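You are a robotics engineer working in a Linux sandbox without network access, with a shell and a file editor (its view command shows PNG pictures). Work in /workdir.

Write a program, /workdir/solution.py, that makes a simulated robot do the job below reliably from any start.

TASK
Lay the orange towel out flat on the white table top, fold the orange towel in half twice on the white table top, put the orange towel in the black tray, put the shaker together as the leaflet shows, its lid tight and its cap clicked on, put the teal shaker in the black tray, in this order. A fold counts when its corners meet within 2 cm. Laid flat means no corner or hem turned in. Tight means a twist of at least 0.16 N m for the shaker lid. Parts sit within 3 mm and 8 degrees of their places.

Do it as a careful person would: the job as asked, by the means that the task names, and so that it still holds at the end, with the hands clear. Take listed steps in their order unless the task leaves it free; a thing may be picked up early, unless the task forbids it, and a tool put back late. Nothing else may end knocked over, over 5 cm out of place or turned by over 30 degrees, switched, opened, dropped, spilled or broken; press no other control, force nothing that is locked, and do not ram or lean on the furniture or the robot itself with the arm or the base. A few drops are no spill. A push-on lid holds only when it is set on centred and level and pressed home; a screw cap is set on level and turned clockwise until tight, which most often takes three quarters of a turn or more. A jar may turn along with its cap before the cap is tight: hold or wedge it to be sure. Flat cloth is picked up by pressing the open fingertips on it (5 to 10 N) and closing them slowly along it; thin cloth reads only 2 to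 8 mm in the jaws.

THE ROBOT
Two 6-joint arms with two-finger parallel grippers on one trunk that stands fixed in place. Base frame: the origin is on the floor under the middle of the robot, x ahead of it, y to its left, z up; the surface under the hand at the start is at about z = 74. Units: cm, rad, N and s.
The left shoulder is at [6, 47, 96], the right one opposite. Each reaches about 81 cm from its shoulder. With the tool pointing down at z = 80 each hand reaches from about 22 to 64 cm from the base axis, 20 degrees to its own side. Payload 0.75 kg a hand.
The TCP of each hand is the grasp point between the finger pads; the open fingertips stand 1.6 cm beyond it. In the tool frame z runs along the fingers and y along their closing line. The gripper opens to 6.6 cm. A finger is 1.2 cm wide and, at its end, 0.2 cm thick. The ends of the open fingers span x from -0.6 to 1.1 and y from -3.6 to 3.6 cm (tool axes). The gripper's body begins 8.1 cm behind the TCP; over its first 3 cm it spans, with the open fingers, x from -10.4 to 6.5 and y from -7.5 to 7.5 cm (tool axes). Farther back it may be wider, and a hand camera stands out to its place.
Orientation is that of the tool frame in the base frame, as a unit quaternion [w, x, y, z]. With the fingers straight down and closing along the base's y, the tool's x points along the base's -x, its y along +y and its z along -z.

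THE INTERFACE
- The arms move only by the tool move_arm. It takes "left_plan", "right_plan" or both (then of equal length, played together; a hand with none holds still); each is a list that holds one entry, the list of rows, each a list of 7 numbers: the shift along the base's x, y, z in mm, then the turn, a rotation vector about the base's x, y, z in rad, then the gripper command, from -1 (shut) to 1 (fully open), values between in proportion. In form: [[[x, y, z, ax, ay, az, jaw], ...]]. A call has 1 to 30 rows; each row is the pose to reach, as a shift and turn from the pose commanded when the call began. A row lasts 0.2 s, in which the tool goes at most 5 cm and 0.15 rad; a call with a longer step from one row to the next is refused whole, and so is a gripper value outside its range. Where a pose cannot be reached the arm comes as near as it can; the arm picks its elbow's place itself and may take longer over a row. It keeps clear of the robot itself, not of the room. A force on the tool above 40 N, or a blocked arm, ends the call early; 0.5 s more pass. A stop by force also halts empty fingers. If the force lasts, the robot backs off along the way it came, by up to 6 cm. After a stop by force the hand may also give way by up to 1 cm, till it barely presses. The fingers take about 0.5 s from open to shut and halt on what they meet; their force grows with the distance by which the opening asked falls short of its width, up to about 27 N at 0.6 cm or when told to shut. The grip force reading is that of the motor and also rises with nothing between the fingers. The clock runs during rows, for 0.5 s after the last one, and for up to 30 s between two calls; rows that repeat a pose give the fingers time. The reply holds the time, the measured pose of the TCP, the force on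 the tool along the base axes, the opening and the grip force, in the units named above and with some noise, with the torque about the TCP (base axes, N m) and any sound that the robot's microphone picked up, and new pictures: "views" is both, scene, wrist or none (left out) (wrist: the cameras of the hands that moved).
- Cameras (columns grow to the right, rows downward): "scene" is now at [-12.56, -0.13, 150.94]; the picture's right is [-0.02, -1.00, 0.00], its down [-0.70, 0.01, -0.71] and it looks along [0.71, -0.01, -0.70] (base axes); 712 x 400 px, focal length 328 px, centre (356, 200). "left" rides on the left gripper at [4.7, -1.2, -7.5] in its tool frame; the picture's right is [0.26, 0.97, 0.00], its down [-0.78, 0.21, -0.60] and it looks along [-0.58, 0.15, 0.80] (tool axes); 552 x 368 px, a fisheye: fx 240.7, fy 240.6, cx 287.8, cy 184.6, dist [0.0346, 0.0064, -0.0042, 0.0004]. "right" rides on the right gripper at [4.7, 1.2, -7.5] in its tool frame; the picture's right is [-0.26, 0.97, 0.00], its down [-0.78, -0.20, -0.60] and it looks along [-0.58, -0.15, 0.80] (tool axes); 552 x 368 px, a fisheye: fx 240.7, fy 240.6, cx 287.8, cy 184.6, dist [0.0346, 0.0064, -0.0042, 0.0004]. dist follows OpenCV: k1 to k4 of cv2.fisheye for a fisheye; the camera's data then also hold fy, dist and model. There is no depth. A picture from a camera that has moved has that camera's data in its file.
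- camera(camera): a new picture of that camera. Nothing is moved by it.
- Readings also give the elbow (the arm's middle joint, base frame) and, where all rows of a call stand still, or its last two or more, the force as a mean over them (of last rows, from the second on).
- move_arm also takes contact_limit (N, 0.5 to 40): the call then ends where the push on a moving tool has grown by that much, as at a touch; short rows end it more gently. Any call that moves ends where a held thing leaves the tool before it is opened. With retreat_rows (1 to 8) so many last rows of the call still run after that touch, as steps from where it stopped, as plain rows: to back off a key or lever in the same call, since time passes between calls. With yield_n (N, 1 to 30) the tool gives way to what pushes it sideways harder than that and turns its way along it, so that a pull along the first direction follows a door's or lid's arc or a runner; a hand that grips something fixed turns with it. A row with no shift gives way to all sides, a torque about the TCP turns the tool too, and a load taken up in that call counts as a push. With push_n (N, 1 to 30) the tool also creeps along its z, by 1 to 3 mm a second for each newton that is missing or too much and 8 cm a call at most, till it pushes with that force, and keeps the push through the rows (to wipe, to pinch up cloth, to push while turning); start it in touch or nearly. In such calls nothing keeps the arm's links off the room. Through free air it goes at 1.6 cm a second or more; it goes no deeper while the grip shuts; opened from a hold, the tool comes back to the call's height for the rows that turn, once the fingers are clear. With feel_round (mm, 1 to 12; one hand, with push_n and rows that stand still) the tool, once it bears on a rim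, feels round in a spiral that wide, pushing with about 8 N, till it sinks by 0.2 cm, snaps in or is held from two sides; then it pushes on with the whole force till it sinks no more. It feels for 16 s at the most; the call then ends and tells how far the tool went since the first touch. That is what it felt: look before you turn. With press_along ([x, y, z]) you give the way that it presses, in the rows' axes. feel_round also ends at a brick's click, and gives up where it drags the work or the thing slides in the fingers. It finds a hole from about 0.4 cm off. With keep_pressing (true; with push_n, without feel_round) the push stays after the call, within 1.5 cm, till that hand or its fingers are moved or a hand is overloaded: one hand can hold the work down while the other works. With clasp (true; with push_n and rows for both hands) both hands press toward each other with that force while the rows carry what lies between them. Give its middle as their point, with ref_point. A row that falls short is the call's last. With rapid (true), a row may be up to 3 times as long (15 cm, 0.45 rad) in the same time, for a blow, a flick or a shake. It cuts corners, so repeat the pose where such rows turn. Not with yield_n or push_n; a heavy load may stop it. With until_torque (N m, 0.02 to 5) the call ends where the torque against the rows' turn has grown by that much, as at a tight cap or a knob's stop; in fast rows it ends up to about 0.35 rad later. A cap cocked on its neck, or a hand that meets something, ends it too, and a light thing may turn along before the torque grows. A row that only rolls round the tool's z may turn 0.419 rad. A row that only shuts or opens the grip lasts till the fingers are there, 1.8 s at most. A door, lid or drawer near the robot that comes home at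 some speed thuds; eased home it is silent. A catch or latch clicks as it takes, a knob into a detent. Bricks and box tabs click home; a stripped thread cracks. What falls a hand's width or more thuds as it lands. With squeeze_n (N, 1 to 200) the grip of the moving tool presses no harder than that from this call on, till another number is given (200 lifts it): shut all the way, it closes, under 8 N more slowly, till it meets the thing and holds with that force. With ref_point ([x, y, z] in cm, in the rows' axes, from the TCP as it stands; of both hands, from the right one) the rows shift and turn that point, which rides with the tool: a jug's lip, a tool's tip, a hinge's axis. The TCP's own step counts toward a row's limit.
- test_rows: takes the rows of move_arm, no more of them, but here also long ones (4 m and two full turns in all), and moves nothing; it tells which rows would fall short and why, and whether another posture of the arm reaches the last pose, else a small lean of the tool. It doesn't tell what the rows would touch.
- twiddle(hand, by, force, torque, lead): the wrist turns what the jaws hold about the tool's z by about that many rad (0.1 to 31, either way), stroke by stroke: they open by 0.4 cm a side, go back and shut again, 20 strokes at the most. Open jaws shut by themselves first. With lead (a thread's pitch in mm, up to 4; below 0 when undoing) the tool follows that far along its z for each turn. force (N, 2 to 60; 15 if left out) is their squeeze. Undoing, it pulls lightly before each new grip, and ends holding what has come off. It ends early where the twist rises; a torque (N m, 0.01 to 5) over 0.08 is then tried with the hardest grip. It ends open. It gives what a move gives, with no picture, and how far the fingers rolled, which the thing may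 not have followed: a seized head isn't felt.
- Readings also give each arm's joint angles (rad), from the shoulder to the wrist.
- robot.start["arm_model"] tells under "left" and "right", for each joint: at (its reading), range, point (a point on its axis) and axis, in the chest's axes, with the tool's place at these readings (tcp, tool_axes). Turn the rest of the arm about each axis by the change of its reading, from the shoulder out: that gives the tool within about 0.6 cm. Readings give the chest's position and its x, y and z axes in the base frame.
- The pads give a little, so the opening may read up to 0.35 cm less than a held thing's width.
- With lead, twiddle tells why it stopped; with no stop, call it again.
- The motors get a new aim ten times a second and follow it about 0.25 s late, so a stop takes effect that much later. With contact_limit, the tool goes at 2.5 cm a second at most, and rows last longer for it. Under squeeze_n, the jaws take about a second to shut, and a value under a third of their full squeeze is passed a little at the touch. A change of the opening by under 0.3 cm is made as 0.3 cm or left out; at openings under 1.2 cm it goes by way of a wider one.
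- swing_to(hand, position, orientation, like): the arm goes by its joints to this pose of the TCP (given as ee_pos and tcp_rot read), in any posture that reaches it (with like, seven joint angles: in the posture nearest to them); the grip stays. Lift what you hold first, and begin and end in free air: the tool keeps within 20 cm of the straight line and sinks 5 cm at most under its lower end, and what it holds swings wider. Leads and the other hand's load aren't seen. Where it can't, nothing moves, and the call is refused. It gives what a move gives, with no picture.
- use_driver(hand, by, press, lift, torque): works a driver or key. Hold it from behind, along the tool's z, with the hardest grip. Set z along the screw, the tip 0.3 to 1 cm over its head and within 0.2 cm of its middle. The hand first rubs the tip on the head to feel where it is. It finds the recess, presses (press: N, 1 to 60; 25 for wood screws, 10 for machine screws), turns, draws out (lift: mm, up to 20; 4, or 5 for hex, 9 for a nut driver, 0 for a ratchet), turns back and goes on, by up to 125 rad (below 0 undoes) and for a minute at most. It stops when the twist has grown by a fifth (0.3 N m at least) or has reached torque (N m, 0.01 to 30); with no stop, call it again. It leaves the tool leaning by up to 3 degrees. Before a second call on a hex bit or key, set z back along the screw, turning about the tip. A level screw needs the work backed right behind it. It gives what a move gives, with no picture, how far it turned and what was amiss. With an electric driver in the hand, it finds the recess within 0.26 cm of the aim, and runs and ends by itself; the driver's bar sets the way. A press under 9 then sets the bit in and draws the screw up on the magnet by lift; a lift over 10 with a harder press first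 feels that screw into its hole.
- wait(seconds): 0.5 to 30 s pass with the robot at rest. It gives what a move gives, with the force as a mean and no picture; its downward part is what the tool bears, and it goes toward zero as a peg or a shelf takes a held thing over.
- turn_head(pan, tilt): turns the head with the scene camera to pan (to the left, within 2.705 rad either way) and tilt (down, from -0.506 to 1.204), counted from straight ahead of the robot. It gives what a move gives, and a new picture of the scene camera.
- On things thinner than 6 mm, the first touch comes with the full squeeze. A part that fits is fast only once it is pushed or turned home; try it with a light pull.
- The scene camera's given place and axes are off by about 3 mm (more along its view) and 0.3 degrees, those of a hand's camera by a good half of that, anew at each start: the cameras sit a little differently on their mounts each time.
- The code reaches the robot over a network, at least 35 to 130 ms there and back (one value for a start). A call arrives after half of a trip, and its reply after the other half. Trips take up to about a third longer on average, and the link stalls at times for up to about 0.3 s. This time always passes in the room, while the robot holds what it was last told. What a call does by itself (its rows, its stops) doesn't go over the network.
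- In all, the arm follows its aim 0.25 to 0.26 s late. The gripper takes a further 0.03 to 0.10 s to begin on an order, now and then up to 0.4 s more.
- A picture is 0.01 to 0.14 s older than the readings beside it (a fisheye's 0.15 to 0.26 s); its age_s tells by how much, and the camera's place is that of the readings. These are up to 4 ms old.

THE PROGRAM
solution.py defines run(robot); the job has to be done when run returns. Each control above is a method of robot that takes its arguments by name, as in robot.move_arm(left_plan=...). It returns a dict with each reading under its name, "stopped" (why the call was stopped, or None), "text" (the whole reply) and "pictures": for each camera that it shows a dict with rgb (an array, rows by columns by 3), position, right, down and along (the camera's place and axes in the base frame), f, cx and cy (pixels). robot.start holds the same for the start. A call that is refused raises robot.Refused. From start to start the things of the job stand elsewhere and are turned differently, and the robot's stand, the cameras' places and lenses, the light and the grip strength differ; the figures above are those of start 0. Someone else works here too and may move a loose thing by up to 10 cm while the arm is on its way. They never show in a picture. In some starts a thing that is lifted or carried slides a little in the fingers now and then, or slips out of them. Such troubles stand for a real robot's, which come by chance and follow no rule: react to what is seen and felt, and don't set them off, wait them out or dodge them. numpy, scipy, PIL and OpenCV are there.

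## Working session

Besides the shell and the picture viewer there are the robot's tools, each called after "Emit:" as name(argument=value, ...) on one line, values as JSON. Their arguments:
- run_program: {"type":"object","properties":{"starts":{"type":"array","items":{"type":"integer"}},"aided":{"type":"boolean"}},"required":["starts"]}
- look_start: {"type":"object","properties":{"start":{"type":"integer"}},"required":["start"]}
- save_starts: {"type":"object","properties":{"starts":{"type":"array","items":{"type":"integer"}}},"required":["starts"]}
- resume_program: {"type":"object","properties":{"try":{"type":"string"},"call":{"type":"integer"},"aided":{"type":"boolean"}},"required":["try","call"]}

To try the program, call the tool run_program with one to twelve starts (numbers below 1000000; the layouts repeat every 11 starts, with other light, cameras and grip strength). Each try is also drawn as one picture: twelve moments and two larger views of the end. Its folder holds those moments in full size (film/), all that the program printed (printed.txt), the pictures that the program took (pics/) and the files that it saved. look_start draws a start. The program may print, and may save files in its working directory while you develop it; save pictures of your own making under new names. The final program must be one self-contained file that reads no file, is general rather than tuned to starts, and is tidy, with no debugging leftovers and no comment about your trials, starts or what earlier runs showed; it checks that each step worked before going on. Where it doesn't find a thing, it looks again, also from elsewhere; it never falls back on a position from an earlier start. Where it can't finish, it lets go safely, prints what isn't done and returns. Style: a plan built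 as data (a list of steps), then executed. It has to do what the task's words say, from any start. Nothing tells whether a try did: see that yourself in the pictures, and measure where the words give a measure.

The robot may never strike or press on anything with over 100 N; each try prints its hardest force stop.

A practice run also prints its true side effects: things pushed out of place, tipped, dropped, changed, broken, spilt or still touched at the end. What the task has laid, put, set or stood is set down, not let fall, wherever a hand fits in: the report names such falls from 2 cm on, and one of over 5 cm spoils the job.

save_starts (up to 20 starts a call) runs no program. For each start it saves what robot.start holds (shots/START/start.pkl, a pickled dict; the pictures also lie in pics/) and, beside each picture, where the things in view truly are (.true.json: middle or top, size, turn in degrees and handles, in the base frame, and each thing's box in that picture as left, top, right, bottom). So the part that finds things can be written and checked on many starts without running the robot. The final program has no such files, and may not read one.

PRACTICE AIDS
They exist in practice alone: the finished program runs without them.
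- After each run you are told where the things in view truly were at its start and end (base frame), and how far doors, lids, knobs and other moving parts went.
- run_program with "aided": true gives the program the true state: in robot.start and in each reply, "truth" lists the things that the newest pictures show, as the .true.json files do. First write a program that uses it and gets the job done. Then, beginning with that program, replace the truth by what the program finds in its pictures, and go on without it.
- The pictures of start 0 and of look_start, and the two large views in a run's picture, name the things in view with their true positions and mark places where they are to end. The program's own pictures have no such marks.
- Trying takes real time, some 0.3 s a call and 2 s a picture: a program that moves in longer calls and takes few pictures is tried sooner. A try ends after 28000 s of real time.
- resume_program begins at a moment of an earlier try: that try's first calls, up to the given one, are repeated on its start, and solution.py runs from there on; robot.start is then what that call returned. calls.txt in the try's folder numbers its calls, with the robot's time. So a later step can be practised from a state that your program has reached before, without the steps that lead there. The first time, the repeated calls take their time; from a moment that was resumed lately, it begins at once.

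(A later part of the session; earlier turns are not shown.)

```bash
cd /workdir && cat src/a_core.py src/b_rig.py
```

```text
"""Spread, fold and stow a towel, then build a shaker and stow it, with two arms.

Units are cm, N and degrees (joints: rad) in the robot's base frame. The job is the
list PLAN at the end of this file; run() executes it step by step.
"""
import collections
import functools
import itertools

import cv2
import numpy as np
from scipy import ndimage
from scipy.optimize import least_squares
from scipy.spatial.transform import Rotation

UP = np.array([0.0, 0.0, 1.0])
FINGERS_DOWN = np.diag([-1.0, 1.0, -1.0])
TIP = 1.6                 # the fingertips stand this far beyond the TCP
PAD = 0.25                # the middle of the pads lies this far along the tool's x
TIPS = np.array([PAD, 0.0, TIP])
FULL_OPENING = 6.6


class Trouble(Exception):
    """A step cannot be finished."""


# ---------------------------------------------------------------- geometry

def unit(v):
    v = np.asarray(v, float)
    return v / np.maximum(np.linalg.norm(v, axis=-1, keepdims=True), 1e-12)


def norm(v):
    return float(np.linalg.norm(v))


def expm(rotvec):
    return cv2.Rodrigues(np.asarray(rotvec, float))[0]


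def logm(R):
    return cv2.Rodrigues(np.asarray(R, float))[0].ravel()


def turn(axis, degrees):
    return expm(unit(axis) * np.radians(degrees))


def heading(degrees):
    return np.array([np.cos(np.radians(degrees)), np.sin(np.radians(degrees)), 0.0])


def bearing(v):
    return float(np.degrees(np.arctan2(v[1], v[0])))


def wrap(degrees, period=360.0):
    return (degrees + period / 2) % period - period / 2


def at(point, z):
    return np.array([point[0], point[1], z], float)


def tool(yaw=0.0, lean=0.0, toward=None):
    """Fingers down, hand camera looking along `yaw`, fingertips leant toward a bearing."""
    side = heading((yaw if toward is None else toward) - 90)
    return turn(side, lean) @ turn(UP, yaw) @ FINGERS_DOWN


# ---------------------------------------------------------------- cameras

class View:
    """A picture together with the pose and the lens of its camera."""

    def __init__(self, picture, position=None, axes=None, hand=None):
        self.picture, self.hand, self.labels = picture, hand, None
        self.rgb = np.ascontiguousarray(picture["rgb"], np.uint8)
        self.p = np.array(picture["position"], float) if position is None else position
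        self.R = camera_axes(picture) if axes is None else axes
        self.focal = np.array([picture["f"], picture.get("fy", picture["f"])], float)
        self.centre = np.array([picture["cx"], picture["cy"]], float) - 0.5
        self.fisheye = picture.get("model") == "fisheye"
        self.dist = np.array(picture["dist"], float) if self.fisheye else None

    def _bend(self, angle):
        return angle * np.polyval(np.r_[self.dist[::-1], 1.0], angle ** 2)

    def project(self, points):
        q = (np.asarray(points, float) - self.p) @ self.R
        if not self.fisheye:
            return q[..., :2] / np.maximum(q[..., 2:], 1e-6) * self.focal + self.centre
        r = np.maximum(np.hypot(q[..., 0], q[..., 1]), 1e-9)
        scale = self._bend(np.minimum(np.arctan2(r, q[..., 2]), 1.7)) / r
        return q[..., :2] * scale[..., None] * self.focal + self.centre

    def own_rays(self, pixels):
        xy = (np.asarray(pixels, float) - self.centre) / self.focal
        if not self.fisheye:
            return unit(np.concatenate([xy, np.ones_like(xy[..., :1])], -1))
        r = np.maximum(np.linalg.norm(xy, axis=-1, keepdims=True), 1e-9)
        angles = np.linspace(0, 1.6, 400)
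        angle = np.interp(r, self._bend(angles), angles)
        return np.concatenate([xy / r * np.sin(angle), np.cos(angle)], -1)

    def rays(self, pixels):
        return self.own_rays(pixels) @ self.R.T

    def on_level(self, pixels, z):
        """Where the rays through these pixels meet the level plane at height z."""
        d = self.rays(pixels)
        return self.p + d * ((z - self.p[2]) / np.minimum(d[..., 2:], -1e-3))

    def sample(self, image, pixels):
        grid = np.asarray(pixels, np.float32).reshape(-1, pixels.shape[-2], 2)
        out = cv2.remap(image, grid, None, cv2.INTER_LINEAR, borderMode=cv2.BORDER_CONSTANT)
        return out.reshape(pixels.shape[:-1] + image.shape[2:])


def camera_axes(picture):
    axes = np.array([picture["right"], picture["down"], picture["along"]], float).T
    return Rotation.from_matrix(axes).as_matrix()


# ---------------------------------------------------------------- arms

class Kinematics:
    """The arm as its motors read it."""

    def __init__(self, model, chest):
        self.used = [i for i, a in enumerate(model["axis"]) if norm(a) > 0.5]
        self.zero = np.array(model["at"])[self.used]
        self.points = np.array(model["point"])[self.used] + chest
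        self.axes = unit(np.array(model["axis"])[self.used])
        self.tcp = np.array(model["tcp"]) + chest
        self.R = Rotation.from_matrix(np.array(model["tool_axes"]).T).as_matrix()
        self.low, self.high = (np.array(model["range"])[self.used] + [0.02, -0.02]).T
        self.low[2] = 0.48        # the elbow stays short of stretched
        self.shoulder = self.points[1]

    def forward(self, q):
        R, t, axes, points = np.eye(3), np.zeros(3), [], []
        for axis, point, angle in zip(self.axes, self.points, q - self.zero):
            axes.append(R @ axis)
            points.append(R @ point + t)
            Q = expm(axis * angle)
            t, R = t + R @ (point - Q @ point), R @ Q
        p, axes = R @ self.tcp + t, np.array(axes)
        return p, R @ self.R, np.vstack([np.cross(axes, p - np.array(points)).T, axes.T])

    def inverse(self, p, R, q, offsets):
        """Joint angles near q that give this pose, or None."""
        for _ in range(50):
            p1, R1, J = self.forward(q + offsets)
            miss = np.r_[p - p1, 20 * logm(R @ R1.T)]
            if norm(miss) < 0.005:
                return q
            J[3:] *= 20
            step = J.T @ np.linalg.solve(J @ J.T + 0.5 * np.eye(6), miss)
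            before, q = q, np.clip(q + step * min(1, 0.3 / max(abs(step).max(), 1e-9)), self.low, self.high)
            if norm(q - before) < 0.001 * min(norm(miss), 1):
                break
        return q if norm(miss) < 0.1 else None

    def levers(self, q):
        """How far the hand's weight hangs out from each joint, in m."""
        _, R, J = self.forward(q)
        return (J[:3] + np.cross(J[3:].T, -12 * R[:, 2] - 2 * R[:, 0]).T)[2] / 100


class Arm:
    """One arm: its readings, its calibration and the friction in its joints."""

    BAND = np.array([4.0, 12.0, 8.5, 2.0, 2.4, 4.5]) * 1e-3    # dead band of each joint
    SAG = np.array([0.0, 42.0, 35.0, 0.0, 0.0, 0.0]) * 1e-3    # droop per metre of lever
    WEIGHT = 18.0                                              # the load that this droop stands for

    def __init__(self, side, start):
        self.side = side
        self.sign = 1.0 if side == "left" else -1.0
        self.kin = Kinematics(start["arm_model"][side], np.array(start["chest position"]))
        self.offsets, self.shift = np.zeros(6), np.zeros(3)
        self.read(start)
        self.aim = self.q + self.sag(self.q)
        self.jaw = 1.0
        picture = start["pictures"][side]
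        p, R = self.pose()
        self.camera_p, self.camera_R = R.T @ (picture["position"] - p), R.T @ camera_axes(picture)

    def read(self, reply):
        self.q = np.array(reply[self.side + "_joint angles"])[self.kin.used]
        self.opening = reply[self.side + "_opening"]

    def sag(self, q):
        return self.SAG * self.kin.levers(q)

    def pose(self, q=None):
        p, R, _ = self.kin.forward((self.q if q is None else q) + self.offsets)
        return p + self.shift, R

    @property
    def p(self):
        return self.pose()[0]

    @property
    def R(self):
        return self.pose()[1]

    def solve(self, p, R, q=None):
        if q is None:
            away = p - self.kin.shoulder
            q = np.array([-self.sign * np.arctan2(away[1], away[0]), 0.3, 1.3, 0.0, 1.3, 0.0])
            R0 = self.kin.forward(q)[1]
            q[5] = self.kin.forward(q)[2][3:, 5] @ logm(R @ R0.T)
        return self.kin.inverse(p - self.shift, R, q, self.offsets)

    def outward(self, p):
        return bearing(p[:2] - self.kin.shoulder[:2])

    def reaches(self, p, R, spare=1.0):
        """Whether the arm gets there with this much to spare, clear of the trunk and without a straight wrist."""
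        p = np.asarray(p, float)
        beyond = spare * unit(p - self.kin.shoulder)
        q = self.solve(p + beyond, R)
        if q is None or abs(q[4]) < 0.22:
            return False
        read_p, read_R, _ = self.kin.forward(q)
        wrist = read_p - beyond - 8.4 * read_R[:, 2]
        return wrist[0] > 25.2 or wrist[2] > 93.5

    def reaching(self, point, R):
        """The pose that has the fingertips at this point: these axes, or leant less or outward as the reach asks."""
        lean, axis = np.degrees(np.arccos(np.clip(-R[2, 2], -1, 1))), np.cross(UP, R[:, 2])
        upright, outward = turn(axis, lean) @ R, heading(self.outward(point) - 90)
        for leant in itertools.chain((turn(axis, less) @ R for less in np.arange(0, lean, 3)),
                                     (turn(outward, more) @ upright for more in range(0, 91, 3))):
            if self.reaches(point - leant @ TIPS, leant):
                return point - leant @ TIPS, leant
        raise Trouble(f"the {self.side} hand cannot reach {np.round(point)}")

    def touching(self, point, yaw=None, lean=0.0, toward=0.0):
        """The pose that has the fingertips at this point, leant toward a bearing as far as the reach allows."""
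        return self.reaching(point, tool(self.outward(point) if yaw is None else yaw, lean, toward))

    @property
    def tips(self):
        return self.p + self.R @ TIPS

    @property
    def holding(self):
        return self.jaw < -0.9 and self.opening > 0.1

    def bearing_down(self, force):
        """The joint command that makes the tool press straight down from where it is."""
        return self.q + self.sag(self.q) - self.SAG * self.kin.forward(self.q)[2][2] / 100 * force / self.WEIGHT

    def view(self, picture, q=None):
        p, R = self.pose(q)
        opening = self.opening if q is None else FULL_OPENING
        return View(picture, p + R @ self.camera_p, R @ self.camera_R, (p, R, opening))

    def route(self, poses):
        """From here through these poses: in straight lines, or by the joints where the arm cannot follow those."""
        route, q = [self.pose()], self.q
        for p, R in poses:
            p, end = np.asarray(p, float), q
            for pose in glide([route[-1], (p, R)], 12):
                end = None if end is None else self.solve(*pose, end)
            if end is None:
                end = next((way for way in (self.solve(p, R), self.solve(p, R, q)) if way is not None), None)
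                if end is None:
                    raise Trouble(f"the {self.side} hand cannot reach {np.round(p)}")
                route += [self.pose(q + share * (end - q)) for share in np.arange(1, 10) / 10]
            route.append((p, R))
            q = end
        return route

    def aims(self, path):
        """Joint commands that make the tool follow the path in spite of droop and friction."""
        q, rest = self.q, self.q
        slack = np.clip((self.aim - q - self.sag(q)) / self.BAND, -1, 1)
        aims = []
        for p, R, _ in path:
            q = self.solve(p, R, q)
            if q is None:
                raise Trouble(f"the {self.side} hand cannot reach {np.round(p)}")
            moves = abs(q - rest) > 0.0008
            slack, rest = np.where(moves, np.sign(q - rest), slack), np.where(moves, q, rest)
            aims.append(rest + self.sag(rest) + self.BAND * slack)
        return aims

    def rows(self, aims, jaws):
        p0, R0, _ = self.kin.forward(self.aim)
        poses = [self.kin.forward(aim) for aim in aims]
        return [[float(v) for v in np.r_[10 * (p - p0), logm(R @ R0.T), jaw]]
                for (p, R, _), jaw in zip(poses, jaws)]

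    def loosen(self):
        """In free air the command lies within the dead band of the reading."""
        rest = self.q + self.sag(self.q)
        self.aim = rest + np.clip(self.aim - rest, -self.BAND, self.BAND)


def jaw_for(opening):
    return float(np.clip(2 * opening / FULL_OPENING - 1, -1, 1))


def rows_needed(poses, speed):
    length = sum(norm(b[0] - a[0]) for a, b in zip(poses, poses[1:]))
    angle = sum(norm(logm(b[1] @ a[1].T)) for a, b in zip(poses, poses[1:]))
    return int(np.ceil(1.25 * max(length / (0.2 * speed), angle / 0.1, 0.7)))


def glide(poses, count):
    """`count` poses along the polyline through these, easing in and out."""
    spans = [max(norm(b[0] - a[0]), 25 * norm(logm(b[1] @ a[1].T)), 1e-6)
             for a, b in zip(poses, poses[1:])]
    marks = np.r_[0, np.cumsum(spans)] / sum(spans)
    t = (np.arange(count) + 0.5) / count
    pace = np.minimum(1, np.minimum(t, 1 - t) / 0.18 + 0.05)
    out = []
    for s in np.cumsum(pace) / pace.sum():
        k = min(np.searchsorted(marks, s) - 1, len(spans) - 1)
        u = (s - marks[k]) / (marks[k + 1] - marks[k])
        (p0, R0), (p1, R1) = poses[k], poses[k + 1]
        out.append((p0 + u * (p1 - p0), expm(u * logm(R1 @ R0.T)) @ R0))
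    return out


class Rig:
    """The robot, moved in calibrated coordinates."""

    def __init__(self, robot):
        self.robot = robot
        self.left, self.right = Arm("left", robot.start), Arm("right", robot.start)
        self.arms = (self.left, self.right)
        self.scene_shift, self.scene_turn = np.zeros(3), np.eye(3)
        self.reply = robot.start
        self.heard = ""

    def other(self, arm):
        return self.right if arm is self.left else self.left

    def call(self, name, **arguments):
        try:
            self.reply = getattr(self.robot, name)(**arguments)
        except self.robot.Refused as refusal:
            raise Trouble(f"{name} was refused: {refusal}")
        for arm in self.arms:
            arm.read(self.reply)
        self.heard += str(self.reply.get("heard") or "")
        return self.reply

    def send(self, commands, free=True, **options):
        """Play joint commands, {arm: (aims, jaws)}; tell whether all rows ran."""
        count = max(len(aims) for aims, _ in commands.values())
        for first in range(0, count, 30):
            steps = range(first, min(first + 30, count))
            parts = {arm: ([aims[min(k, len(aims) - 1)] for k in steps],
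                           [jaws[min(k, len(jaws) - 1)] for k in steps])
                     for arm, (aims, jaws) in commands.items()}
            plans = {arm.side + "_plan": [arm.rows(*part)] for arm, part in parts.items()}
            reply = self.call("move_arm", **plans, **options)
            stopped = reply["stopped"] or "robot's body" in reply["text"]
            for arm, (aims, jaws) in parts.items():
                arm.aim = arm.q + arm.sag(arm.q) if stopped else aims[-1]
                arm.jaw = jaws[-1]
            if stopped:
                return False
        for arm in commands:
            if free:
                arm.loosen()
        return True

    def follow(self, routes, speed=12.0, opening=None, hold=1, free=True, **options):
        """Move the hands together, each through its list of (position, axes)."""
        routes = {arm: arm.route(poses) for arm, poses in routes.items()}
        count = max(rows_needed(poses, speed) for poses in routes.values())
        for _ in range(4):
            commands = {}
            for arm, poses in routes.items():
                jaw = arm.jaw if opening is None else jaw_for(opening)
                path = [(p, R, jaw) for p, R in glide(poses, count)]
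                path += path[-1:] * hold
                commands[arm] = (arm.aims(path), [jaw] * len(path))
            if all(self.steps_fit(arm, aims) for arm, (aims, _) in commands.items()):
                break
            count = int(count * 1.4) + 1
        return self.send(commands, free, **options)

    @staticmethod
    def steps_fit(arm, aims):
        poses = [arm.kin.forward(aim) for aim in [arm.aim] + aims]
        return all(norm(b[0] - a[0]) < 4.8 and norm(logm(b[1] @ a[1].T)) < 0.145
                   for a, b in zip(poses, poses[1:]))

    def move(self, arm, p=None, R=None, **options):
        pose = (arm.p if p is None else p, arm.R if R is None else R)
        return self.follow({arm: [pose]}, **options)

    def settle(self, arm, p, R, within=0.08, **options):
        """Move there and correct until the readings agree."""
        for _ in range(4):
            if not self.move(arm, p, R, **options):
                return False
            if norm(arm.p - p) < within and norm(logm(arm.R @ R.T)) < 0.012:
                break
        return True

    def creep(self, arm, p, R):
        """A short, exact step: each joint keeps the lead that it needed on the step before."""
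        goal = arm.solve(p, R, arm.q)
        if goal is None:
            raise Trouble(f"the {arm.side} hand cannot reach {np.round(p)}")
        lack, lead = goal - arm.q, arm.aim - arm.q - arm.sag(arm.q)
        way = np.sign(lack) * (abs(lack) > 0.0007)
        lead = np.where(way == 0, 0.7 * lead, way * np.clip(way * lead, 0.7 * arm.BAND, 1.4 * arm.BAND))
        return self.steer(arm, goal + arm.sag(goal) + lead, 2 + int(2 * norm(p - arm.p)))

    def sink(self, arm, p, R, lag=0.45):
        """Creep straight down to a pose; tell whether nothing held the hand up."""
        for z in np.linspace(arm.p[2], p[2], 2 + int(abs(arm.p[2] - p[2]) / 0.7))[1:]:
            if not self.creep(arm, at(p, z), R) or arm.p[2] > z + lag:
                return False
        if norm(arm.p - p) > 0.15:
            self.creep(arm, p, R)
        return norm(arm.p - p) < 0.35

    def swing(self, arm, p, R):
        """Go there by the joints, which may take the wrist through its straight position."""
        q = arm.solve(p, R)
        if q is None:
            raise Trouble(f"the {arm.side} hand cannot reach {np.round(p)}")
        aim, like = q + arm.sag(q), np.zeros(7)
        like[arm.kin.used] = aim
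        p, R, _ = arm.kin.forward(aim)
        self.call("swing_to", hand=arm.side, position=p.tolist(), like=like.tolist(),
                  orientation=np.roll(Rotation.from_matrix(R).as_quat(), 1).tolist())
        arm.aim = aim
        arm.loosen()

    def steer(self, arm, aim, rows, **options):
        """Change the joint command evenly, over so many rows."""
        aims = list(np.linspace(arm.aim, aim, rows + 1)[1:]) + [aim]
        return self.send({arm: (aims, [arm.jaw] * len(aims))}, free=False, **options)

    def grip(self, arms, opening, rows=1, **options):
        """Change only the opening, over so many rows."""
        commands = {}
        for arm in arms:
            jaws = np.linspace(arm.jaw, jaw_for(opening), rows + 1)[1:]
            commands[arm] = ([arm.aim] * (rows + 2), list(jaws))
        return self.send(commands, free=False, **options)

    def picture(self, camera):
        return self.robot.camera(camera=camera)["pictures"][camera]

    def look(self, arm):
        return arm.view(self.picture(arm.side))

    def scene(self, picture=None):
        picture = picture or self.picture("scene")
        return View(picture, picture["position"] + self.scene_shift,
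                    self.scene_turn @ camera_axes(picture))


# ---------------------------------------------------------------- calibration

TABLE = 74.0              # the calibrated frame is tied to the table top by touch


def features(view):
    grey = cv2.cvtColor(view.rgb, cv2.COLOR_RGB2GRAY)
    dark = (grey < 0.3 * np.percentile(grey, 90)).astype(np.uint8)
    robot_body = cv2.morphologyEx(dark, cv2.MORPH_OPEN, np.ones((21 if view.fisheye else 13,) * 2))
    sift = cv2.SIFT_create(contrastThreshold=0.015)
    points, codes = sift.detectAndCompute(grey, 1 - cv2.dilate(robot_body, np.ones((9, 9))))
    if len(points) < 2:
        return np.zeros((0, 3)), np.zeros((0, 128))
    pixels = np.array([point.pt for point in points]) - 0.25
    return view.own_rays(pixels), np.sqrt(codes / codes.sum(1, keepdims=True))


def match_views(views):
    """Pairs of rays, in camera axes, that two pictures have to the same spot."""
    found = [features(view) for view in views]
    pairs = []
    for i, j in itertools.combinations(range(len(views)), 2):
        (rays_i, codes_i), (rays_j, codes_j) = found[i], found[j]
        if min(len(rays_i), len(rays_j)) < 2:
            continue
        a, b = rays_i @ views[i].R.T, rays_j @ views[j].R.T
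        spots = views[i].p + a * (TABLE + 3 - views[i].p[2]) / np.minimum(a[:, 2:], -0.05)
        near = unit(spots - views[j].p) @ b.T > np.cos(np.radians(22))
        likeness = np.where(near, codes_i @ codes_j.T, 0)
        best = likeness.argmax(1)
        second, first = np.sqrt(np.maximum(2 - 2 * np.sort(likeness, 1)[:, -2:], 0)).T
        mutual = likeness.argmax(0)[best] == np.arange(len(a))
        for k in np.nonzero(mutual & (first < 0.75 * second) & (first < 0.49))[0]:
            pairs.append((i, j, rays_i[k], rays_j[best[k]]))
    return [np.array(column) for column in zip(*pairs)]


def fingertips(arm, pictures):
    """The sharp corners of the open fingers: (place in the tool frame, pixel)."""
    light = np.max([p["rgb"].mean(2) / np.percentile(p["rgb"], 90) for p in pictures], 0).astype(np.float32)
    view = View(pictures[0], arm.camera_p, arm.camera_R)
    steps = np.arange(-13, 13, 0.2)
    for side in (-1, 1):
        corner = np.array([0.83, side * 3.35, TIP])
        guess = view.project(corner)
        way = unit(guess - view.project(corner + [-0.6, side * 0.15, -0.8]))
        grid = guess + np.stack(np.meshgrid(steps, steps), -1)
        patch = view.sample(light, grid)
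        dark = grid[patch < np.percentile(patch, [3, 80]).mean()]
        yield corner, dark[dark @ way > (dark @ way).max() - 0.5].mean(0)


class Calibration:
    """Joint offsets and camera mounts, from what the cameras see in common and from touches."""

    HAND = np.r_[np.radians([1.5, 1, 1, 3, 3, 3]), [0.3] * 3, np.radians([0.2] * 3), [0.12] * 3]
    SPREAD = np.r_[HAND, HAND, np.radians([0.3] * 3), [0.3] * 3]

    def __init__(self, rig, shots, scene_picture):
        self.rig, self.shots, self.scene_picture = rig, shots, scene_picture
        self.mounts = [(arm.camera_p, arm.camera_R) for arm in rig.arms]
        self.touches = []
        self.tips = []
        for arm in rig.arms:
            own = [picture for owner, _, picture in shots if owner is arm]
            self.tips += [(arm, own[0], corner, pixel) for corner, pixel in fingertips(arm, own)]
        self.x = np.zeros(len(self.SPREAD))
        self.pairs = match_views(self.views())
        if not self.pairs:
            raise Trouble("the cameras see nothing in common")

    def views(self):
        return [arm.view(picture, q) for arm, q, picture in self.shots] + [self.rig.scene(self.scene_picture)]

    def adopt(self, x):
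        x = x * self.SPREAD
        for arm, (p, R), own in zip(self.rig.arms, self.mounts, x[:30].reshape(2, 15)):
            arm.offsets, arm.shift = own[:6], own[6:9]
            arm.camera_R, arm.camera_p = expm(own[9:12]) @ R, p + own[12:]
        self.rig.scene_turn, self.rig.scene_shift = expm(x[30:33]), x[33:]

    def misses(self, x):
        """By how many pixels each pair of rays fails to meet."""
        self.adopt(x)
        views = self.views()
        places, axes = np.array([v.p for v in views]), np.array([v.R for v in views])
        i, j, a, b = self.pairs
        a, b = np.einsum("nij,nj->ni", axes[i], a), np.einsum("nij,nj->ni", axes[j], b)
        base = unit(places[j] - places[i])
        na, nb = np.cross(base, a), np.cross(base, b)
        return 240 * (na * b).sum(1) / np.sqrt((na ** 2).sum(1) + (nb ** 2).sum(1) + 1e-9)

    def fit(self, scales):
        def residuals(x):
            seen = self.misses(x) * weights
            felt = [(lowest_tip(*arm.pose(q), 0.0) - TABLE) / 0.03 for arm, q in self.touches]
            tips = [View(picture, arm.camera_p, arm.camera_R).project(corner) - pixel
                    for arm, picture, corner, pixel in self.tips]
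            return np.r_[seen, felt, np.ravel(tips) / 0.6, x]

        for scale in scales:
            weights = 1 / (1 + (self.misses(self.x) / scale) ** 2) / max(scale, 1.5)
            self.x = least_squares(residuals, self.x, max_nfev=3).x
        good = abs(self.misses(self.x)) < 1.2
        owners = np.array([arm.side for arm, _, _ in self.shots] + ["scene"])
        return {side: int((good & ((owners[self.pairs[0]] == side) | (owners[self.pairs[1]] == side))).sum())
                for side in ("left", "right", "scene")}


def lowest_tip(p, R, opening):
    """The height of the lowest corner of the fingertips."""
    return p[2] + TIP * R[2, 2] + min(0.83 * R[2, 0], -0.3 * R[2, 0]) - (opening / 2 + 0.2) * abs(R[2, 1])
```

```bash
cd /workdir && cat src/c_see.py src/d_bench.py
```

```text
# ---------------------------------------------------------------- seeing

WHITE, GREY, WIRE, BLACK, YELLOW, ORANGE, TEAL, HIDDEN = range(8)


def disc(radius):
    return cv2.getStructuringElement(cv2.MORPH_ELLIPSE, (2 * int(round(radius)) + 1,) * 2)


def colours(view):
    """A label for each pixel, judged against the white of the table."""
    rgb = cv2.GaussianBlur(view.rgb.astype(np.float32), (0, 0), 0.6)
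    light = rgb.mean(2)
    plain = np.ptp(rgb, axis=2) <= 0.3 * rgb.max(2)
    bright = plain & (light >= 0.75 * np.percentile(light[plain], 98))
    r, g, b = np.moveaxis(rgb / np.median(rgb[bright], axis=0), 2, 0)
    top, low = np.maximum(np.maximum(r, g), b), np.minimum(np.minimum(r, g), b)
    labels = np.where((low > 0.62) & (top - low < 0.2 * top), WHITE, GREY).astype(np.uint8)
    thin = cv2.morphologyEx(low, cv2.MORPH_BLACKHAT, disc(7)) > 0.09
    wire = cv2.morphologyEx((thin & (top - low < 0.12)).astype(np.uint8), cv2.MORPH_CLOSE, disc(3))
    labels[wire > 0] = WIRE
    dark = (top < 0.5) & (top - low < 0.11)
    labels[cv2.morphologyEx(dark.astype(np.uint8), cv2.MORPH_OPEN, disc(3)) > 0] = BLACK
    warm = (r - b > 0.33 * r) & (r - b > 0.1) & (r > 0.9 * g)
    labels[warm] = np.where(g - b > 0.64 * (r - b), YELLOW, ORANGE)[warm]
    labels[(g - r > 0.32 * g) & (g - r > 0.045) & (abs(b - g) < 0.2 * g)] = TEAL
    if view.fisheye:
        rows, columns = np.indices(labels.shape)
        labels[np.hypot(columns - view.centre[0], rows - view.centre[1]) > 1.08 * view.focal[0]] = HIDDEN
    return labels


def paint(image, outlines, value=1):
    """Fill the solid that runs through these projected cross-sections."""
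    fixed = np.round(np.clip(outlines, -3000, 3000) * 16).astype(np.int32)
    for a, b in zip(fixed, fixed[1:]):
        cv2.fillConvexPoly(image, cv2.convexHull(np.vstack([a, b])), value, cv2.LINE_8, 4)
    return image


def finger_sections(opening):
    """Cross-sections that enclose each finger, in the tool frame."""
    shape = ((1.75, 0.7, 0.5), (0.0, 1.1, 1.3), (-2.0, 1.6, 2.6), (-4.0, 2.2, 5.0), (-6.0, 2.6, 6.0))
    return [np.array([[(PAD + x, side * (opening / 2 + y), z) for x in (-half, 0, half) for y in (-0.2, depth)]
                      for z, half, depth in shape]) for side in (-1, 1)]


def labelled(view):
    """The colour labels of a view, with the hand's own fingers marked as hiding things."""
    if view.labels is None:
        view.labels = colours(view)
        if view.hand is not None:
            p, R, opening = view.hand
            for sections in finger_sections(opening):
                paint(view.labels, view.project(p + sections @ R.T), HIDDEN)
    return view.labels


class Part:
    """A part of the shaker: a solid of revolution, given by (radius, height) from its foot."""

    CIRCLE = np.array([heading(a) for a in range(0, 360, 9)])

    def __init__(self, name, colour, profile, width, tips, hole=0.0):
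        self.name, self.colour, self.hole = name, colour, hole
        self.width, self.tips = width, tips       # where it is gripped: how wide, and how far up
        self.profile = np.array(profile, float)
        self.radius, self.height = self.profile.max(0)
        self.extent = self.radius + (2.4 if hole else 0.0)      # the ring has an eye on its side

    def outlines(self, view, foot, axes, profile):
        circles = profile[:, :1, None] * self.CIRCLE + profile[:, 1:, None] * UP
        return view.project(foot + circles @ axes.T)

    def mask(self, view, foot, axes, corner, size, zoom, grow=0.0):
        def in_crop(profile):
            return (self.outlines(view, foot, axes, profile) - corner + 0.5) * zoom - 0.5

        middle = np.array([0.0, self.height / 2])
        profile = self.profile + grow * np.sign(self.profile - middle) * [1, 0.7]
        image = paint(np.zeros((size[1] * zoom, size[0] * zoom), np.uint8), in_crop(profile))
        if self.hole and not grow:
            ends = in_crop(np.array([(self.hole, 0.0), (self.hole, self.height)]))
            image[paint(0 * image, ends[[0, 0]]) & paint(0 * image, ends[[1, 1]]) > 0] = 0
        return image

    def evidence(self, view):
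        """+1 where the part's colour is seen, -1 where it surely is not, 0 where it may be hidden."""
        vote = np.zeros(8, np.float32)
        vote[[WHITE, ORANGE] if self.colour == TEAL else [WHITE, GREY, WIRE, ORANGE]] = -1
        vote[self.colour] = 1
        return vote[labelled(view)]

    def crop(self, view, foot, axes, margin):
        outline = self.outlines(view, foot, axes, self.profile).reshape(-1, 2)
        pad = 2 + margin * view.focal[0] / norm(foot + self.height * axes[:, 2] - view.p)
        corner = np.clip(outline.min(0) - pad, 0, view.rgb.shape[1::-1]).astype(int)
        size = np.clip(outline.max(0) + pad, 0, view.rgb.shape[1::-1]).astype(int) - corner
        if size.min() < 3:
            return None
        return corner, size, self.evidence(view)[corner[1]:corner[1] + size[1], corner[0]:corner[0] + size[0]]

    def fit(self, view, foot, axes=np.eye(3), free=np.eye(6)[:2], reach=1.0, fine=0.02):
        """Shift and tilt the part along the `free` twists until its outline covers its colour."""
        crop = self.crop(view, foot, axes, reach + 0.3)
        if crop is None:
            return foot, axes
        corner, size, evidence = crop
        zoom = int(np.clip(260 // size.max(), 2, 6))
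        evidence = cv2.resize(evidence, None, fx=zoom, fy=zoom)

        def pose(x):
            twist = x @ free
            return foot + twist[:3], expm(twist[3:]) @ axes

        def cover(x):
            return cv2.sumElems(evidence * self.mask(view, *pose(x), corner, size, zoom))[0]

        x, step = np.zeros(len(free)), reach / 2
        best = cover(x)
        ways = [s * w for w in np.eye(len(free)) for s in (1, -1)]
        while step > fine:
            trials = [x + step * way for way in ways if abs(x + step * way).max() <= reach]
            covers = [cover(trial) for trial in trials]
            if max(covers) > best:
                x, best = trials[int(np.argmax(covers))], max(covers)
            else:
                step /= 2
        return pose(x)

    def match(self, view, foot, axes=np.eye(3)):
        """How well the part explains the picture there (1 at best), and how much of it is in sight."""
        crop = self.crop(view, foot, axes, 1.2)
        if crop is None:
            return 0.0, 0.0
        corner, size, evidence = crop
        evidence = cv2.resize(evidence, None, fx=2, fy=2, interpolation=cv2.INTER_NEAREST)
        inside = self.mask(view, foot, axes, corner, size, 2) > 0
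        around = (self.mask(view, foot, axes, corner, size, 2, grow=0.9) > 0) & ~inside
        hits, misses = (evidence[inside] > 0).sum(), (evidence[inside] < 0).sum()
        whole = cv2.contourArea(cv2.convexHull(
            self.outlines(view, foot, axes, self.profile).reshape(-1, 2).astype(np.float32)))
        shown = cv2.contourArea(cv2.convexHull(np.argwhere(inside))) / 4 / whole if inside.any() else 0.0
        return (hits / max(hits + misses + (evidence[around] > 0).sum(), 1),
                min(shown, 1.0) * (hits + misses) / max(inside.sum(), 1))

    def likely(self, views, grid, allowed):
        """A few places on the table where the views show a patch of the part's colour and size."""
        radius, level = self.profile[np.argmax(self.profile[:, 0] + 0.1 * self.profile[:, 1])]
        level = min(level, self.height - 0.4)
        span = np.arange(-int((radius + 2) / grid.step), int((radius + 2) / grid.step) + 1) * grid.step
        r = np.hypot(span[:, None], span)
        inside = (r < radius + 0.05) & (r > self.hole - 0.15)
        around = (r < self.hole - 0.9) | (r > radius + 0.9) & (r < radius + 2)
        kernel = inside / inside.sum() - 0.8 * around / around.sum()
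        score = sum(cv2.filter2D(grid.seen(view, np.maximum(self.evidence(view), 0), TABLE + level), -1, kernel)
                    for view in views) * allowed
        peaks = np.argwhere((score == ndimage.maximum_filter(score, int(3 / grid.step))) & (score > 0.12))
        return [grid.points[i, j] for i, j in sorted(peaks, key=lambda k: -score[tuple(k)])[:4]]

    def clearness(self, view, foot):
        match, sight = self.match(view, foot)
        return match * sight ** 2 / norm(view.p - foot)

    def find(self, views, grid, allowed):
        """Where the part stands on the table, or None."""
        found = []
        for foot in self.likely(views, grid, allowed):
            best = max(views, key=lambda view: self.clearness(view, foot))
            foot = self.fit(best, foot, reach=2.0 if self.height > 5 else 1.0)[0]
            matches, sights = np.array([self.match(view, foot) for view in views]).T
            weights = sights ** 2 / np.array([norm(view.p - foot) for view in views])
            if sights.max() > 0.55:
                found.append((matches @ weights / weights.sum(), foot))
        score, foot = max(found, key=lambda f: f[0], default=(0.0, None))
        self.score = score
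        return foot if score > 0.44 else None


class Grid:
    """Cells on the table top, rows along x and columns along y."""

    def __init__(self, xs, ys, step):
        self.step = step
        self.points = np.stack(np.meshgrid(np.arange(*xs, step), np.arange(*ys, step), TABLE, indexing="ij"),
                               -1)[:, :, 0]

    @classmethod
    def around(cls, point, reach, step=0.2):
        return cls((point[0] - reach, point[0] + reach), (point[1] - reach, point[1] + reach), step)

    def seen(self, view, image, z=TABLE):
        return view.sample(image.astype(np.float32), view.project(self.points + (z - TABLE) * UP))

    def place(self, cells):
        """The table points of (column, row) pairs, as OpenCV lists them."""
        cells = np.asarray(cells, float)
        return self.points[0, 0] + self.step * np.stack([cells[..., 1], cells[..., 0], 0 * cells[..., 0]], -1)

    def value(self, image, points):
        cells = np.round((np.asarray(points)[..., :2] - self.points[0, 0, :2]) / self.step).astype(int)
        cells = np.clip(cells, 0, np.array(image.shape) - 1)
        return image[cells[..., 0], cells[..., 1]]


def ring_eye(view, foot):
    """The bearing of the ring's eye from its middle."""
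    yellow = (labelled(view) == YELLOW).astype(np.float32)
    bearings = np.arange(-180, 180, 1.5)
    eyes = foot + 0.4 * UP + np.array([4.1 * heading(b) + 1.05 * Part.CIRCLE for b in bearings])
    cover = view.sample(yellow, view.project(eyes)).mean(1)
    return float(bearings[np.argmax(ndimage.gaussian_filter1d(cover, 2.0, mode="wrap"))])


def largest(mask):
    count, parts, stats, _ = cv2.connectedComponentsWithStats(mask.astype(np.uint8), connectivity=4)
    return parts == 1 + np.argmax(stats[1:, cv2.CC_STAT_AREA]) if count > 1 else mask > 1


BOTTLE = Part("bottle", TEAL, [(2.6, 0), (2.85, 0.4), (2.85, 6), (2.85, 12.6), (2.56, 12.7), (2.56, 15)],
              width=5.04, tips=13.1)
BALL = Part("ball", WIRE, [(0.8, 0), (1.6, 0.8), (1.9, 1.8), (1.6, 2.8), (0.8, 3.6)], width=3.7, tips=1.1)
RING = Part("ring", YELLOW, [(2.95, 0), (2.95, 0.8)], width=5.9, tips=0.12, hole=2.68)
STRAINER = Part("strainer", YELLOW, [(2.1, 0), (2.1, 0.8), (2.55, 0.8), (2.55, 1.0), (0.55, 1.0), (0.55, 2.2)],
                width=1.1, tips=1.1)
LID = Part("lid", BLACK, [(2.96, 0), (2.92, 2.0), (2.5, 2.8), (1.8, 3.35), (1.05, 3.65), (1.05, 4.7)],
           width=2.1, tips=3.75)
CAP = Part("cap", YELLOW, [(1.42, 0), (1.42, 1.6)], width=2.85, tips=0.45)
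PARTS = (BOTTLE, BALL, RING, STRAINER, LID, CAP)


# ---------------------------------------------------------------- the bench

# (position, camera bearing, lean, bearing of the lean) from which the hands look the table over
OUTLOOKS = {
    "left": [((33, 30, 102), 0, 0, 0), ((42, 45, 98), -60, 10, -60), ((30, 38, 104), -20, 22, 0),
             ((50, 45, 100), -85, 12, -130), ((48, 24, 99), 20, 18, -40), ((30, 20, 98), 15, 15, 100),
             ((38, 14, 99), 55, 12, -45), ((42, 12, 100), -20, 30, -45)],
    "right": [((33, -28, 102), 20, 8, 20), ((45, -35, 98), 60, 20, 80), ((30, -35, 100), -40, 10, -10),
              ((48, -22, 97), 30, 20, 30), ((52, -15, 98), 85, 20, 40), ((40, -5, 98), 45, 30, 55),
              ((30, -8, 96), 20, 15, 100), ((38, -10, 95), 70, 10, 20)]}
TOWEL = (44.6, 29.4)
TRAY_FLOOR = 0.4
HIGH = 97.0               # at this height a hand passes over everything on the table
BODY = np.array([(x, y, z) for x in (-10.4, -6, -2, 2, 6.5) for y in (-7.5, -3.7, 0, 3.7, 7.5)
                 for z in (-8.1, -12.0, -17.0)])


def hand_points(p, R, opening):
    fingers = [(PAD + x * half, side * (opening / 2 + y * depth), z)
               for z, half, depth in ((TIP, 0.6, 0.3), (0.0, 0.8, 0.9), (-2.0, 1.2, 1.9), (-5.0, 2.0, 3.6))
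               for side in (-1, 1) for x in (-1, 1) for y in (0, 1)]
    return p + np.vstack([fingers, BODY]) @ R.T


class Bench:
    """What is known about the things on the table, and moves that keep clear of them."""

    def __init__(self, rig):
        self.rig = rig
        self.grid = Grid((15, 70), (-70, 50), 0.25)
        self.places = {}          # part: its foot, while it stands free on the table
        self.eye = None           # the bearing of the ring's eye there
        self.inset = None         # for each cell, how far it lies inside the white top
        self.near = None          # the x from which the towel is laid out
        self.tray = None          # middle, bearing of the long axis, length, width

    # -- looking

    def park(self, *arms):
        routes = {}
        for arm in arms or [arm for arm in self.rig.arms if not arm.holding]:
            home = np.array([25.0, 55.0 * arm.sign, 104.0])
            if norm(arm.p - home) > 2:
                self.rise(arm)
                if arm.q[4] < 0:
                    self.rig.swing(arm, arm.p, tool(arm.outward(arm.p), 35))
                routes[arm] = [(home, tool())]
        if routes and not self.rig.follow(routes, speed=20):
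            self.rig.follow(routes, speed=10)

    def tour(self, arm, outlooks):
        shots = []
        for p, *orientation in outlooks:
            self.rig.move(arm, p, tool(*orientation), speed=18, hold=2)
            shots.append((arm, arm.q, self.rig.picture(arm.side)))
        self.park(arm)
        return shots

    def look_around(self):
        self.park()
        shots = self.tour(self.rig.left, [OUTLOOKS["left"][k] for k in (0, 4, 7, 5)])
        return [arm.view(picture, q) for arm, q, picture in shots] + [self.rig.scene()]

    def map_table(self, scene):
        labels = labelled(scene)
        white = largest(cv2.morphologyEx((self.grid.seen(scene, labels == WHITE) > 0.5).astype(np.uint8),
                                         cv2.MORPH_OPEN, disc(6)))
        top = cv2.fillConvexPoly(np.zeros(white.shape, np.uint8), cv2.convexHull(cv2.findNonZero(
            white.astype(np.uint8))), 1)
        top = cv2.erode(top, disc(3))         # the camera also sees the top's edges
        self.inset = ndimage.distance_transform_edt(top) * self.grid.step
        self.near = self.grid.points[..., 0][self.inset > 0].min() + 4.0
        self.find_tray(scene)

    def find_tray(self, scene):
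        grid = Grid((self.near - 3, 90), (-75, 50), 0.25)
        light = scene.rgb.max(2)
        white = np.percentile(self.grid.seen(scene, light)[self.inset > 0], 70)
        dark = (light < 0.5 * white) & (np.ptp(scene.rgb, axis=2) < 0.2 * white)
        dark = ndimage.binary_fill_holes(grid.seen(scene, dark, TABLE + 2.0) > 0.5)
        cells = largest(cv2.morphologyEx(dark.astype(np.uint8), cv2.MORPH_OPEN, disc(12)))
        if cells.sum() * grid.step ** 2 < 400:
            raise Trouble("the tray is not to be seen")
        a, b, c, _ = grid.place(cv2.boxPoints(cv2.minAreaRect(cv2.findNonZero(cells.astype(np.uint8)))))
        length, width = sorted([b - a, c - b], key=norm, reverse=True)
        self.tray = ((a + c) / 2, wrap(bearing(length), 180), norm(length), norm(width))

    def follow_tray(self, scene):
        """Fit the tray to the white round it, of which the arm may hide a part."""
        middle, along, length, width = self.tray
        grid = Grid.around(middle, 34, 0.5)
        white = grid.seen(scene, labelled(scene) == WHITE, TABLE + 2.0)
        near = np.linalg.norm(grid.points - middle, axis=-1) < 12
        cells = Grid.around(np.zeros(2), 23, 0.5).points[1:, 1:]
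        fits = []
        for angle in along + np.arange(-30, 31, 2):
            own = abs(cells @ turn(UP, angle))
            off = np.maximum(own[..., 0] - length / 2, own[..., 1] - width / 2)
            score = cv2.filter2D(white, -1, (abs(off - 1) < 1) - 2.0 * (off < -0.3))
            score = np.where(near, score - 2 * np.linalg.norm(grid.points - middle, axis=-1), -np.inf)
            best = np.unravel_index(np.argmax(score), score.shape)
            fits.append((score[best] - 0.5 * abs(angle - along), grid.points[best], angle))
        self.tray = (*max(fits, key=lambda f: f[0])[1:], length, width)

    def find_parts(self, views, parts):
        """Note where these parts stand; tell whether all were found."""
        for part in parts:
            self.places.pop(part, None)
            self.note(part, views, self.grid)
        return all(part in self.places for part in parts)

    def spot_again(self, part, view):
        """Where a view shows the part now, near where it was; None if it does not show it."""
        return self.note(part, [view], Grid.around(self.places[part], 13, 0.25))

    def note(self, part, views, grid):
        foot = part.find(views, grid, self.at_hand(grid.points))
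        if foot is not None:
            self.places[part] = foot
            if part is RING:
                self.eye = ring_eye(max(views, key=lambda view: part.clearness(view, foot)), foot)
        return foot

    # -- free room

    def inset_at(self, points):
        return self.grid.value(self.inset, points)

    def at_hand(self, points):
        """Whether these points lie on the bare table, within the left hand's reach."""
        reach = np.linalg.norm((points - self.rig.left.kin.shoulder)[..., :2], axis=-1)
        return (self.inset_at(points) > 0) & (self.off_tray(points) > -1) & (reach < 68)

    def off_tray(self, points):
        middle, along, length, width = self.tray
        own = abs((points - middle) @ turn(UP, along))
        return np.maximum(own[..., 0] - length / 2, own[..., 1] - width / 2)

    def tray_edge(self):
        """How far left the tray reaches beside the stretch of table on which the towel is laid out."""
        middle, along, length, width = self.tray
        shares = np.linspace(-0.5, 0.5, 70)
        points = middle + shares[:, None, None] * length * heading(along) + shares[:, None] * width * heading(along + 90)
        return points[points[..., 0] < self.near + TOWEL[1] + 2][:, 1].max(initial=-99.0)

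    def zone(self):
        """The near right corner of that stretch."""
        return np.array([self.near, max(self.tray_edge() + 3.0, -0.5 * TOWEL[0] - 3), TABLE])

    def off_zone(self, points):
        low = self.zone()
        return np.maximum(low - points, points - low - [TOWEL[1], TOWEL[0], 0.0])[..., :2].max(-1)

    def room(self, points, but=()):
        """How far each point is from the nearest part."""
        room = np.full(points.shape[:-1], 99.0)
        for part, foot in self.places.items():
            if part not in but:
                beside = np.linalg.norm((points - foot)[..., :2], axis=-1) - part.extent
                room = np.minimum(room, np.maximum(beside, points[..., 2] - foot[2] - part.height))
        return room

    def hand_room(self, p, R, opening, but=()):
        return self.room(hand_points(p, R, opening), but).min()

    # -- moving

    def rise(self, arm, height=HIGH, **options):
        """Straight up, leaning or drawing in as far as the arm's reach asks."""
        if arm.p[2] > height - 1:
            return True
        inward = -heading(arm.outward(arm.p))
        for back in range(0, 30, 2):
            p = at(arm.p, height) + back * inward
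            if arm.solve(p, arm.R, arm.q) is not None:
                break
        first = at(arm.p, min(arm.p[2] + 4, height))
        route = [(first, arm.R)] if arm.solve(first, arm.R, arm.q) is not None else []
        return (self.rig.follow({arm: route + [(p, arm.R)]}, **options)
                or self.rig.follow({arm: [(arm.p + [2.0, 0.0, 3.0], arm.R), (p, arm.R)]}, speed=8))

    def go(self, arm, p, R, opening=None):
        """Take the empty hand to a pose, over the top if the direct way is not clear."""
        poses = glide([arm.pose(), (p, R)], 20)
        if (min(self.hand_room(*pose, FULL_OPENING) for pose in poses) > 1.5
                and min(arm.p[2], p[2]) > TABLE + 7):
            return self.rig.move(arm, p, R, speed=16, opening=opening)
        self.rise(arm, speed=16)
        inward = -heading(arm.outward(p))
        above = next((q for q in (at(p, max(p[2], HIGH)) + back * inward for back in range(0, 30, 2))
                      if arm.reaches(q, R, 0.3)), p)
        return self.rig.follow({arm: [(above, R), (p, R)]}, speed=16, opening=opening)


def calibrate(job):
    rig, bench = job.rig, job.bench
    rig.follow({arm: [((25, 55 * arm.sign, 104), tool())] for arm in rig.arms}, speed=18, opening=FULL_OPENING)
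    scene = rig.call("turn_head", pan=0.0, tilt=0.8)["pictures"]["scene"]
    shots = [shot for arm in rig.arms for shot in bench.tour(arm, OUTLOOKS[arm.side])]
    calibration = Calibration(rig, shots, scene)
    calibration.fit((12, 6, 3, 1.5, 0.8, 0.8))
    views = calibration.views()
    bench.map_table(views[-1])
    bench.find_parts(views, PARTS)
    bare = bench.grid.seen(views[-1], labelled(views[-1]) == WHITE) > 0.5
    spots = bench.grid.points[ndimage.distance_transform_edt(bare & (bench.inset > 0)) * bench.grid.step > 4.5]
    for arm, wanted in ((rig.left, (33, 2)), (rig.right, (45, -18)), (rig.right, (32, -8))):
        for spot in sorted(spots[::7], key=lambda s: norm(s[:2] - wanted)):
            R = tool(arm.outward(spot))
            if bench.hand_room(at(spot, TABLE + 2), R, FULL_OPENING) > 2.5 and arm.reaches(spot, R):
                bench.go(arm, at(spot, TABLE + 5), R, opening=0)
                for z in TABLE + np.arange(2.8, -0.5, -0.7):
                    rig.move(arm, at(spot, z), R, speed=3, free=False)
                    if arm.p[2] > z + 0.45:
                        calibration.touches.append((arm, arm.q))
                        break
                rig.move(arm, at(spot, TABLE + 8), R, opening=FULL_OPENING)
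                break
        if arm is rig.left:
            bench.park(arm)
    bench.park()
    agreeing = calibration.fit((0.8, 0.8))
    if min(agreeing.values()) < 20:
        raise Trouble("the cameras do not agree")
    views = calibration.views()
    bench.map_table(views[-1])
    bench.find_parts(views, PARTS)
```

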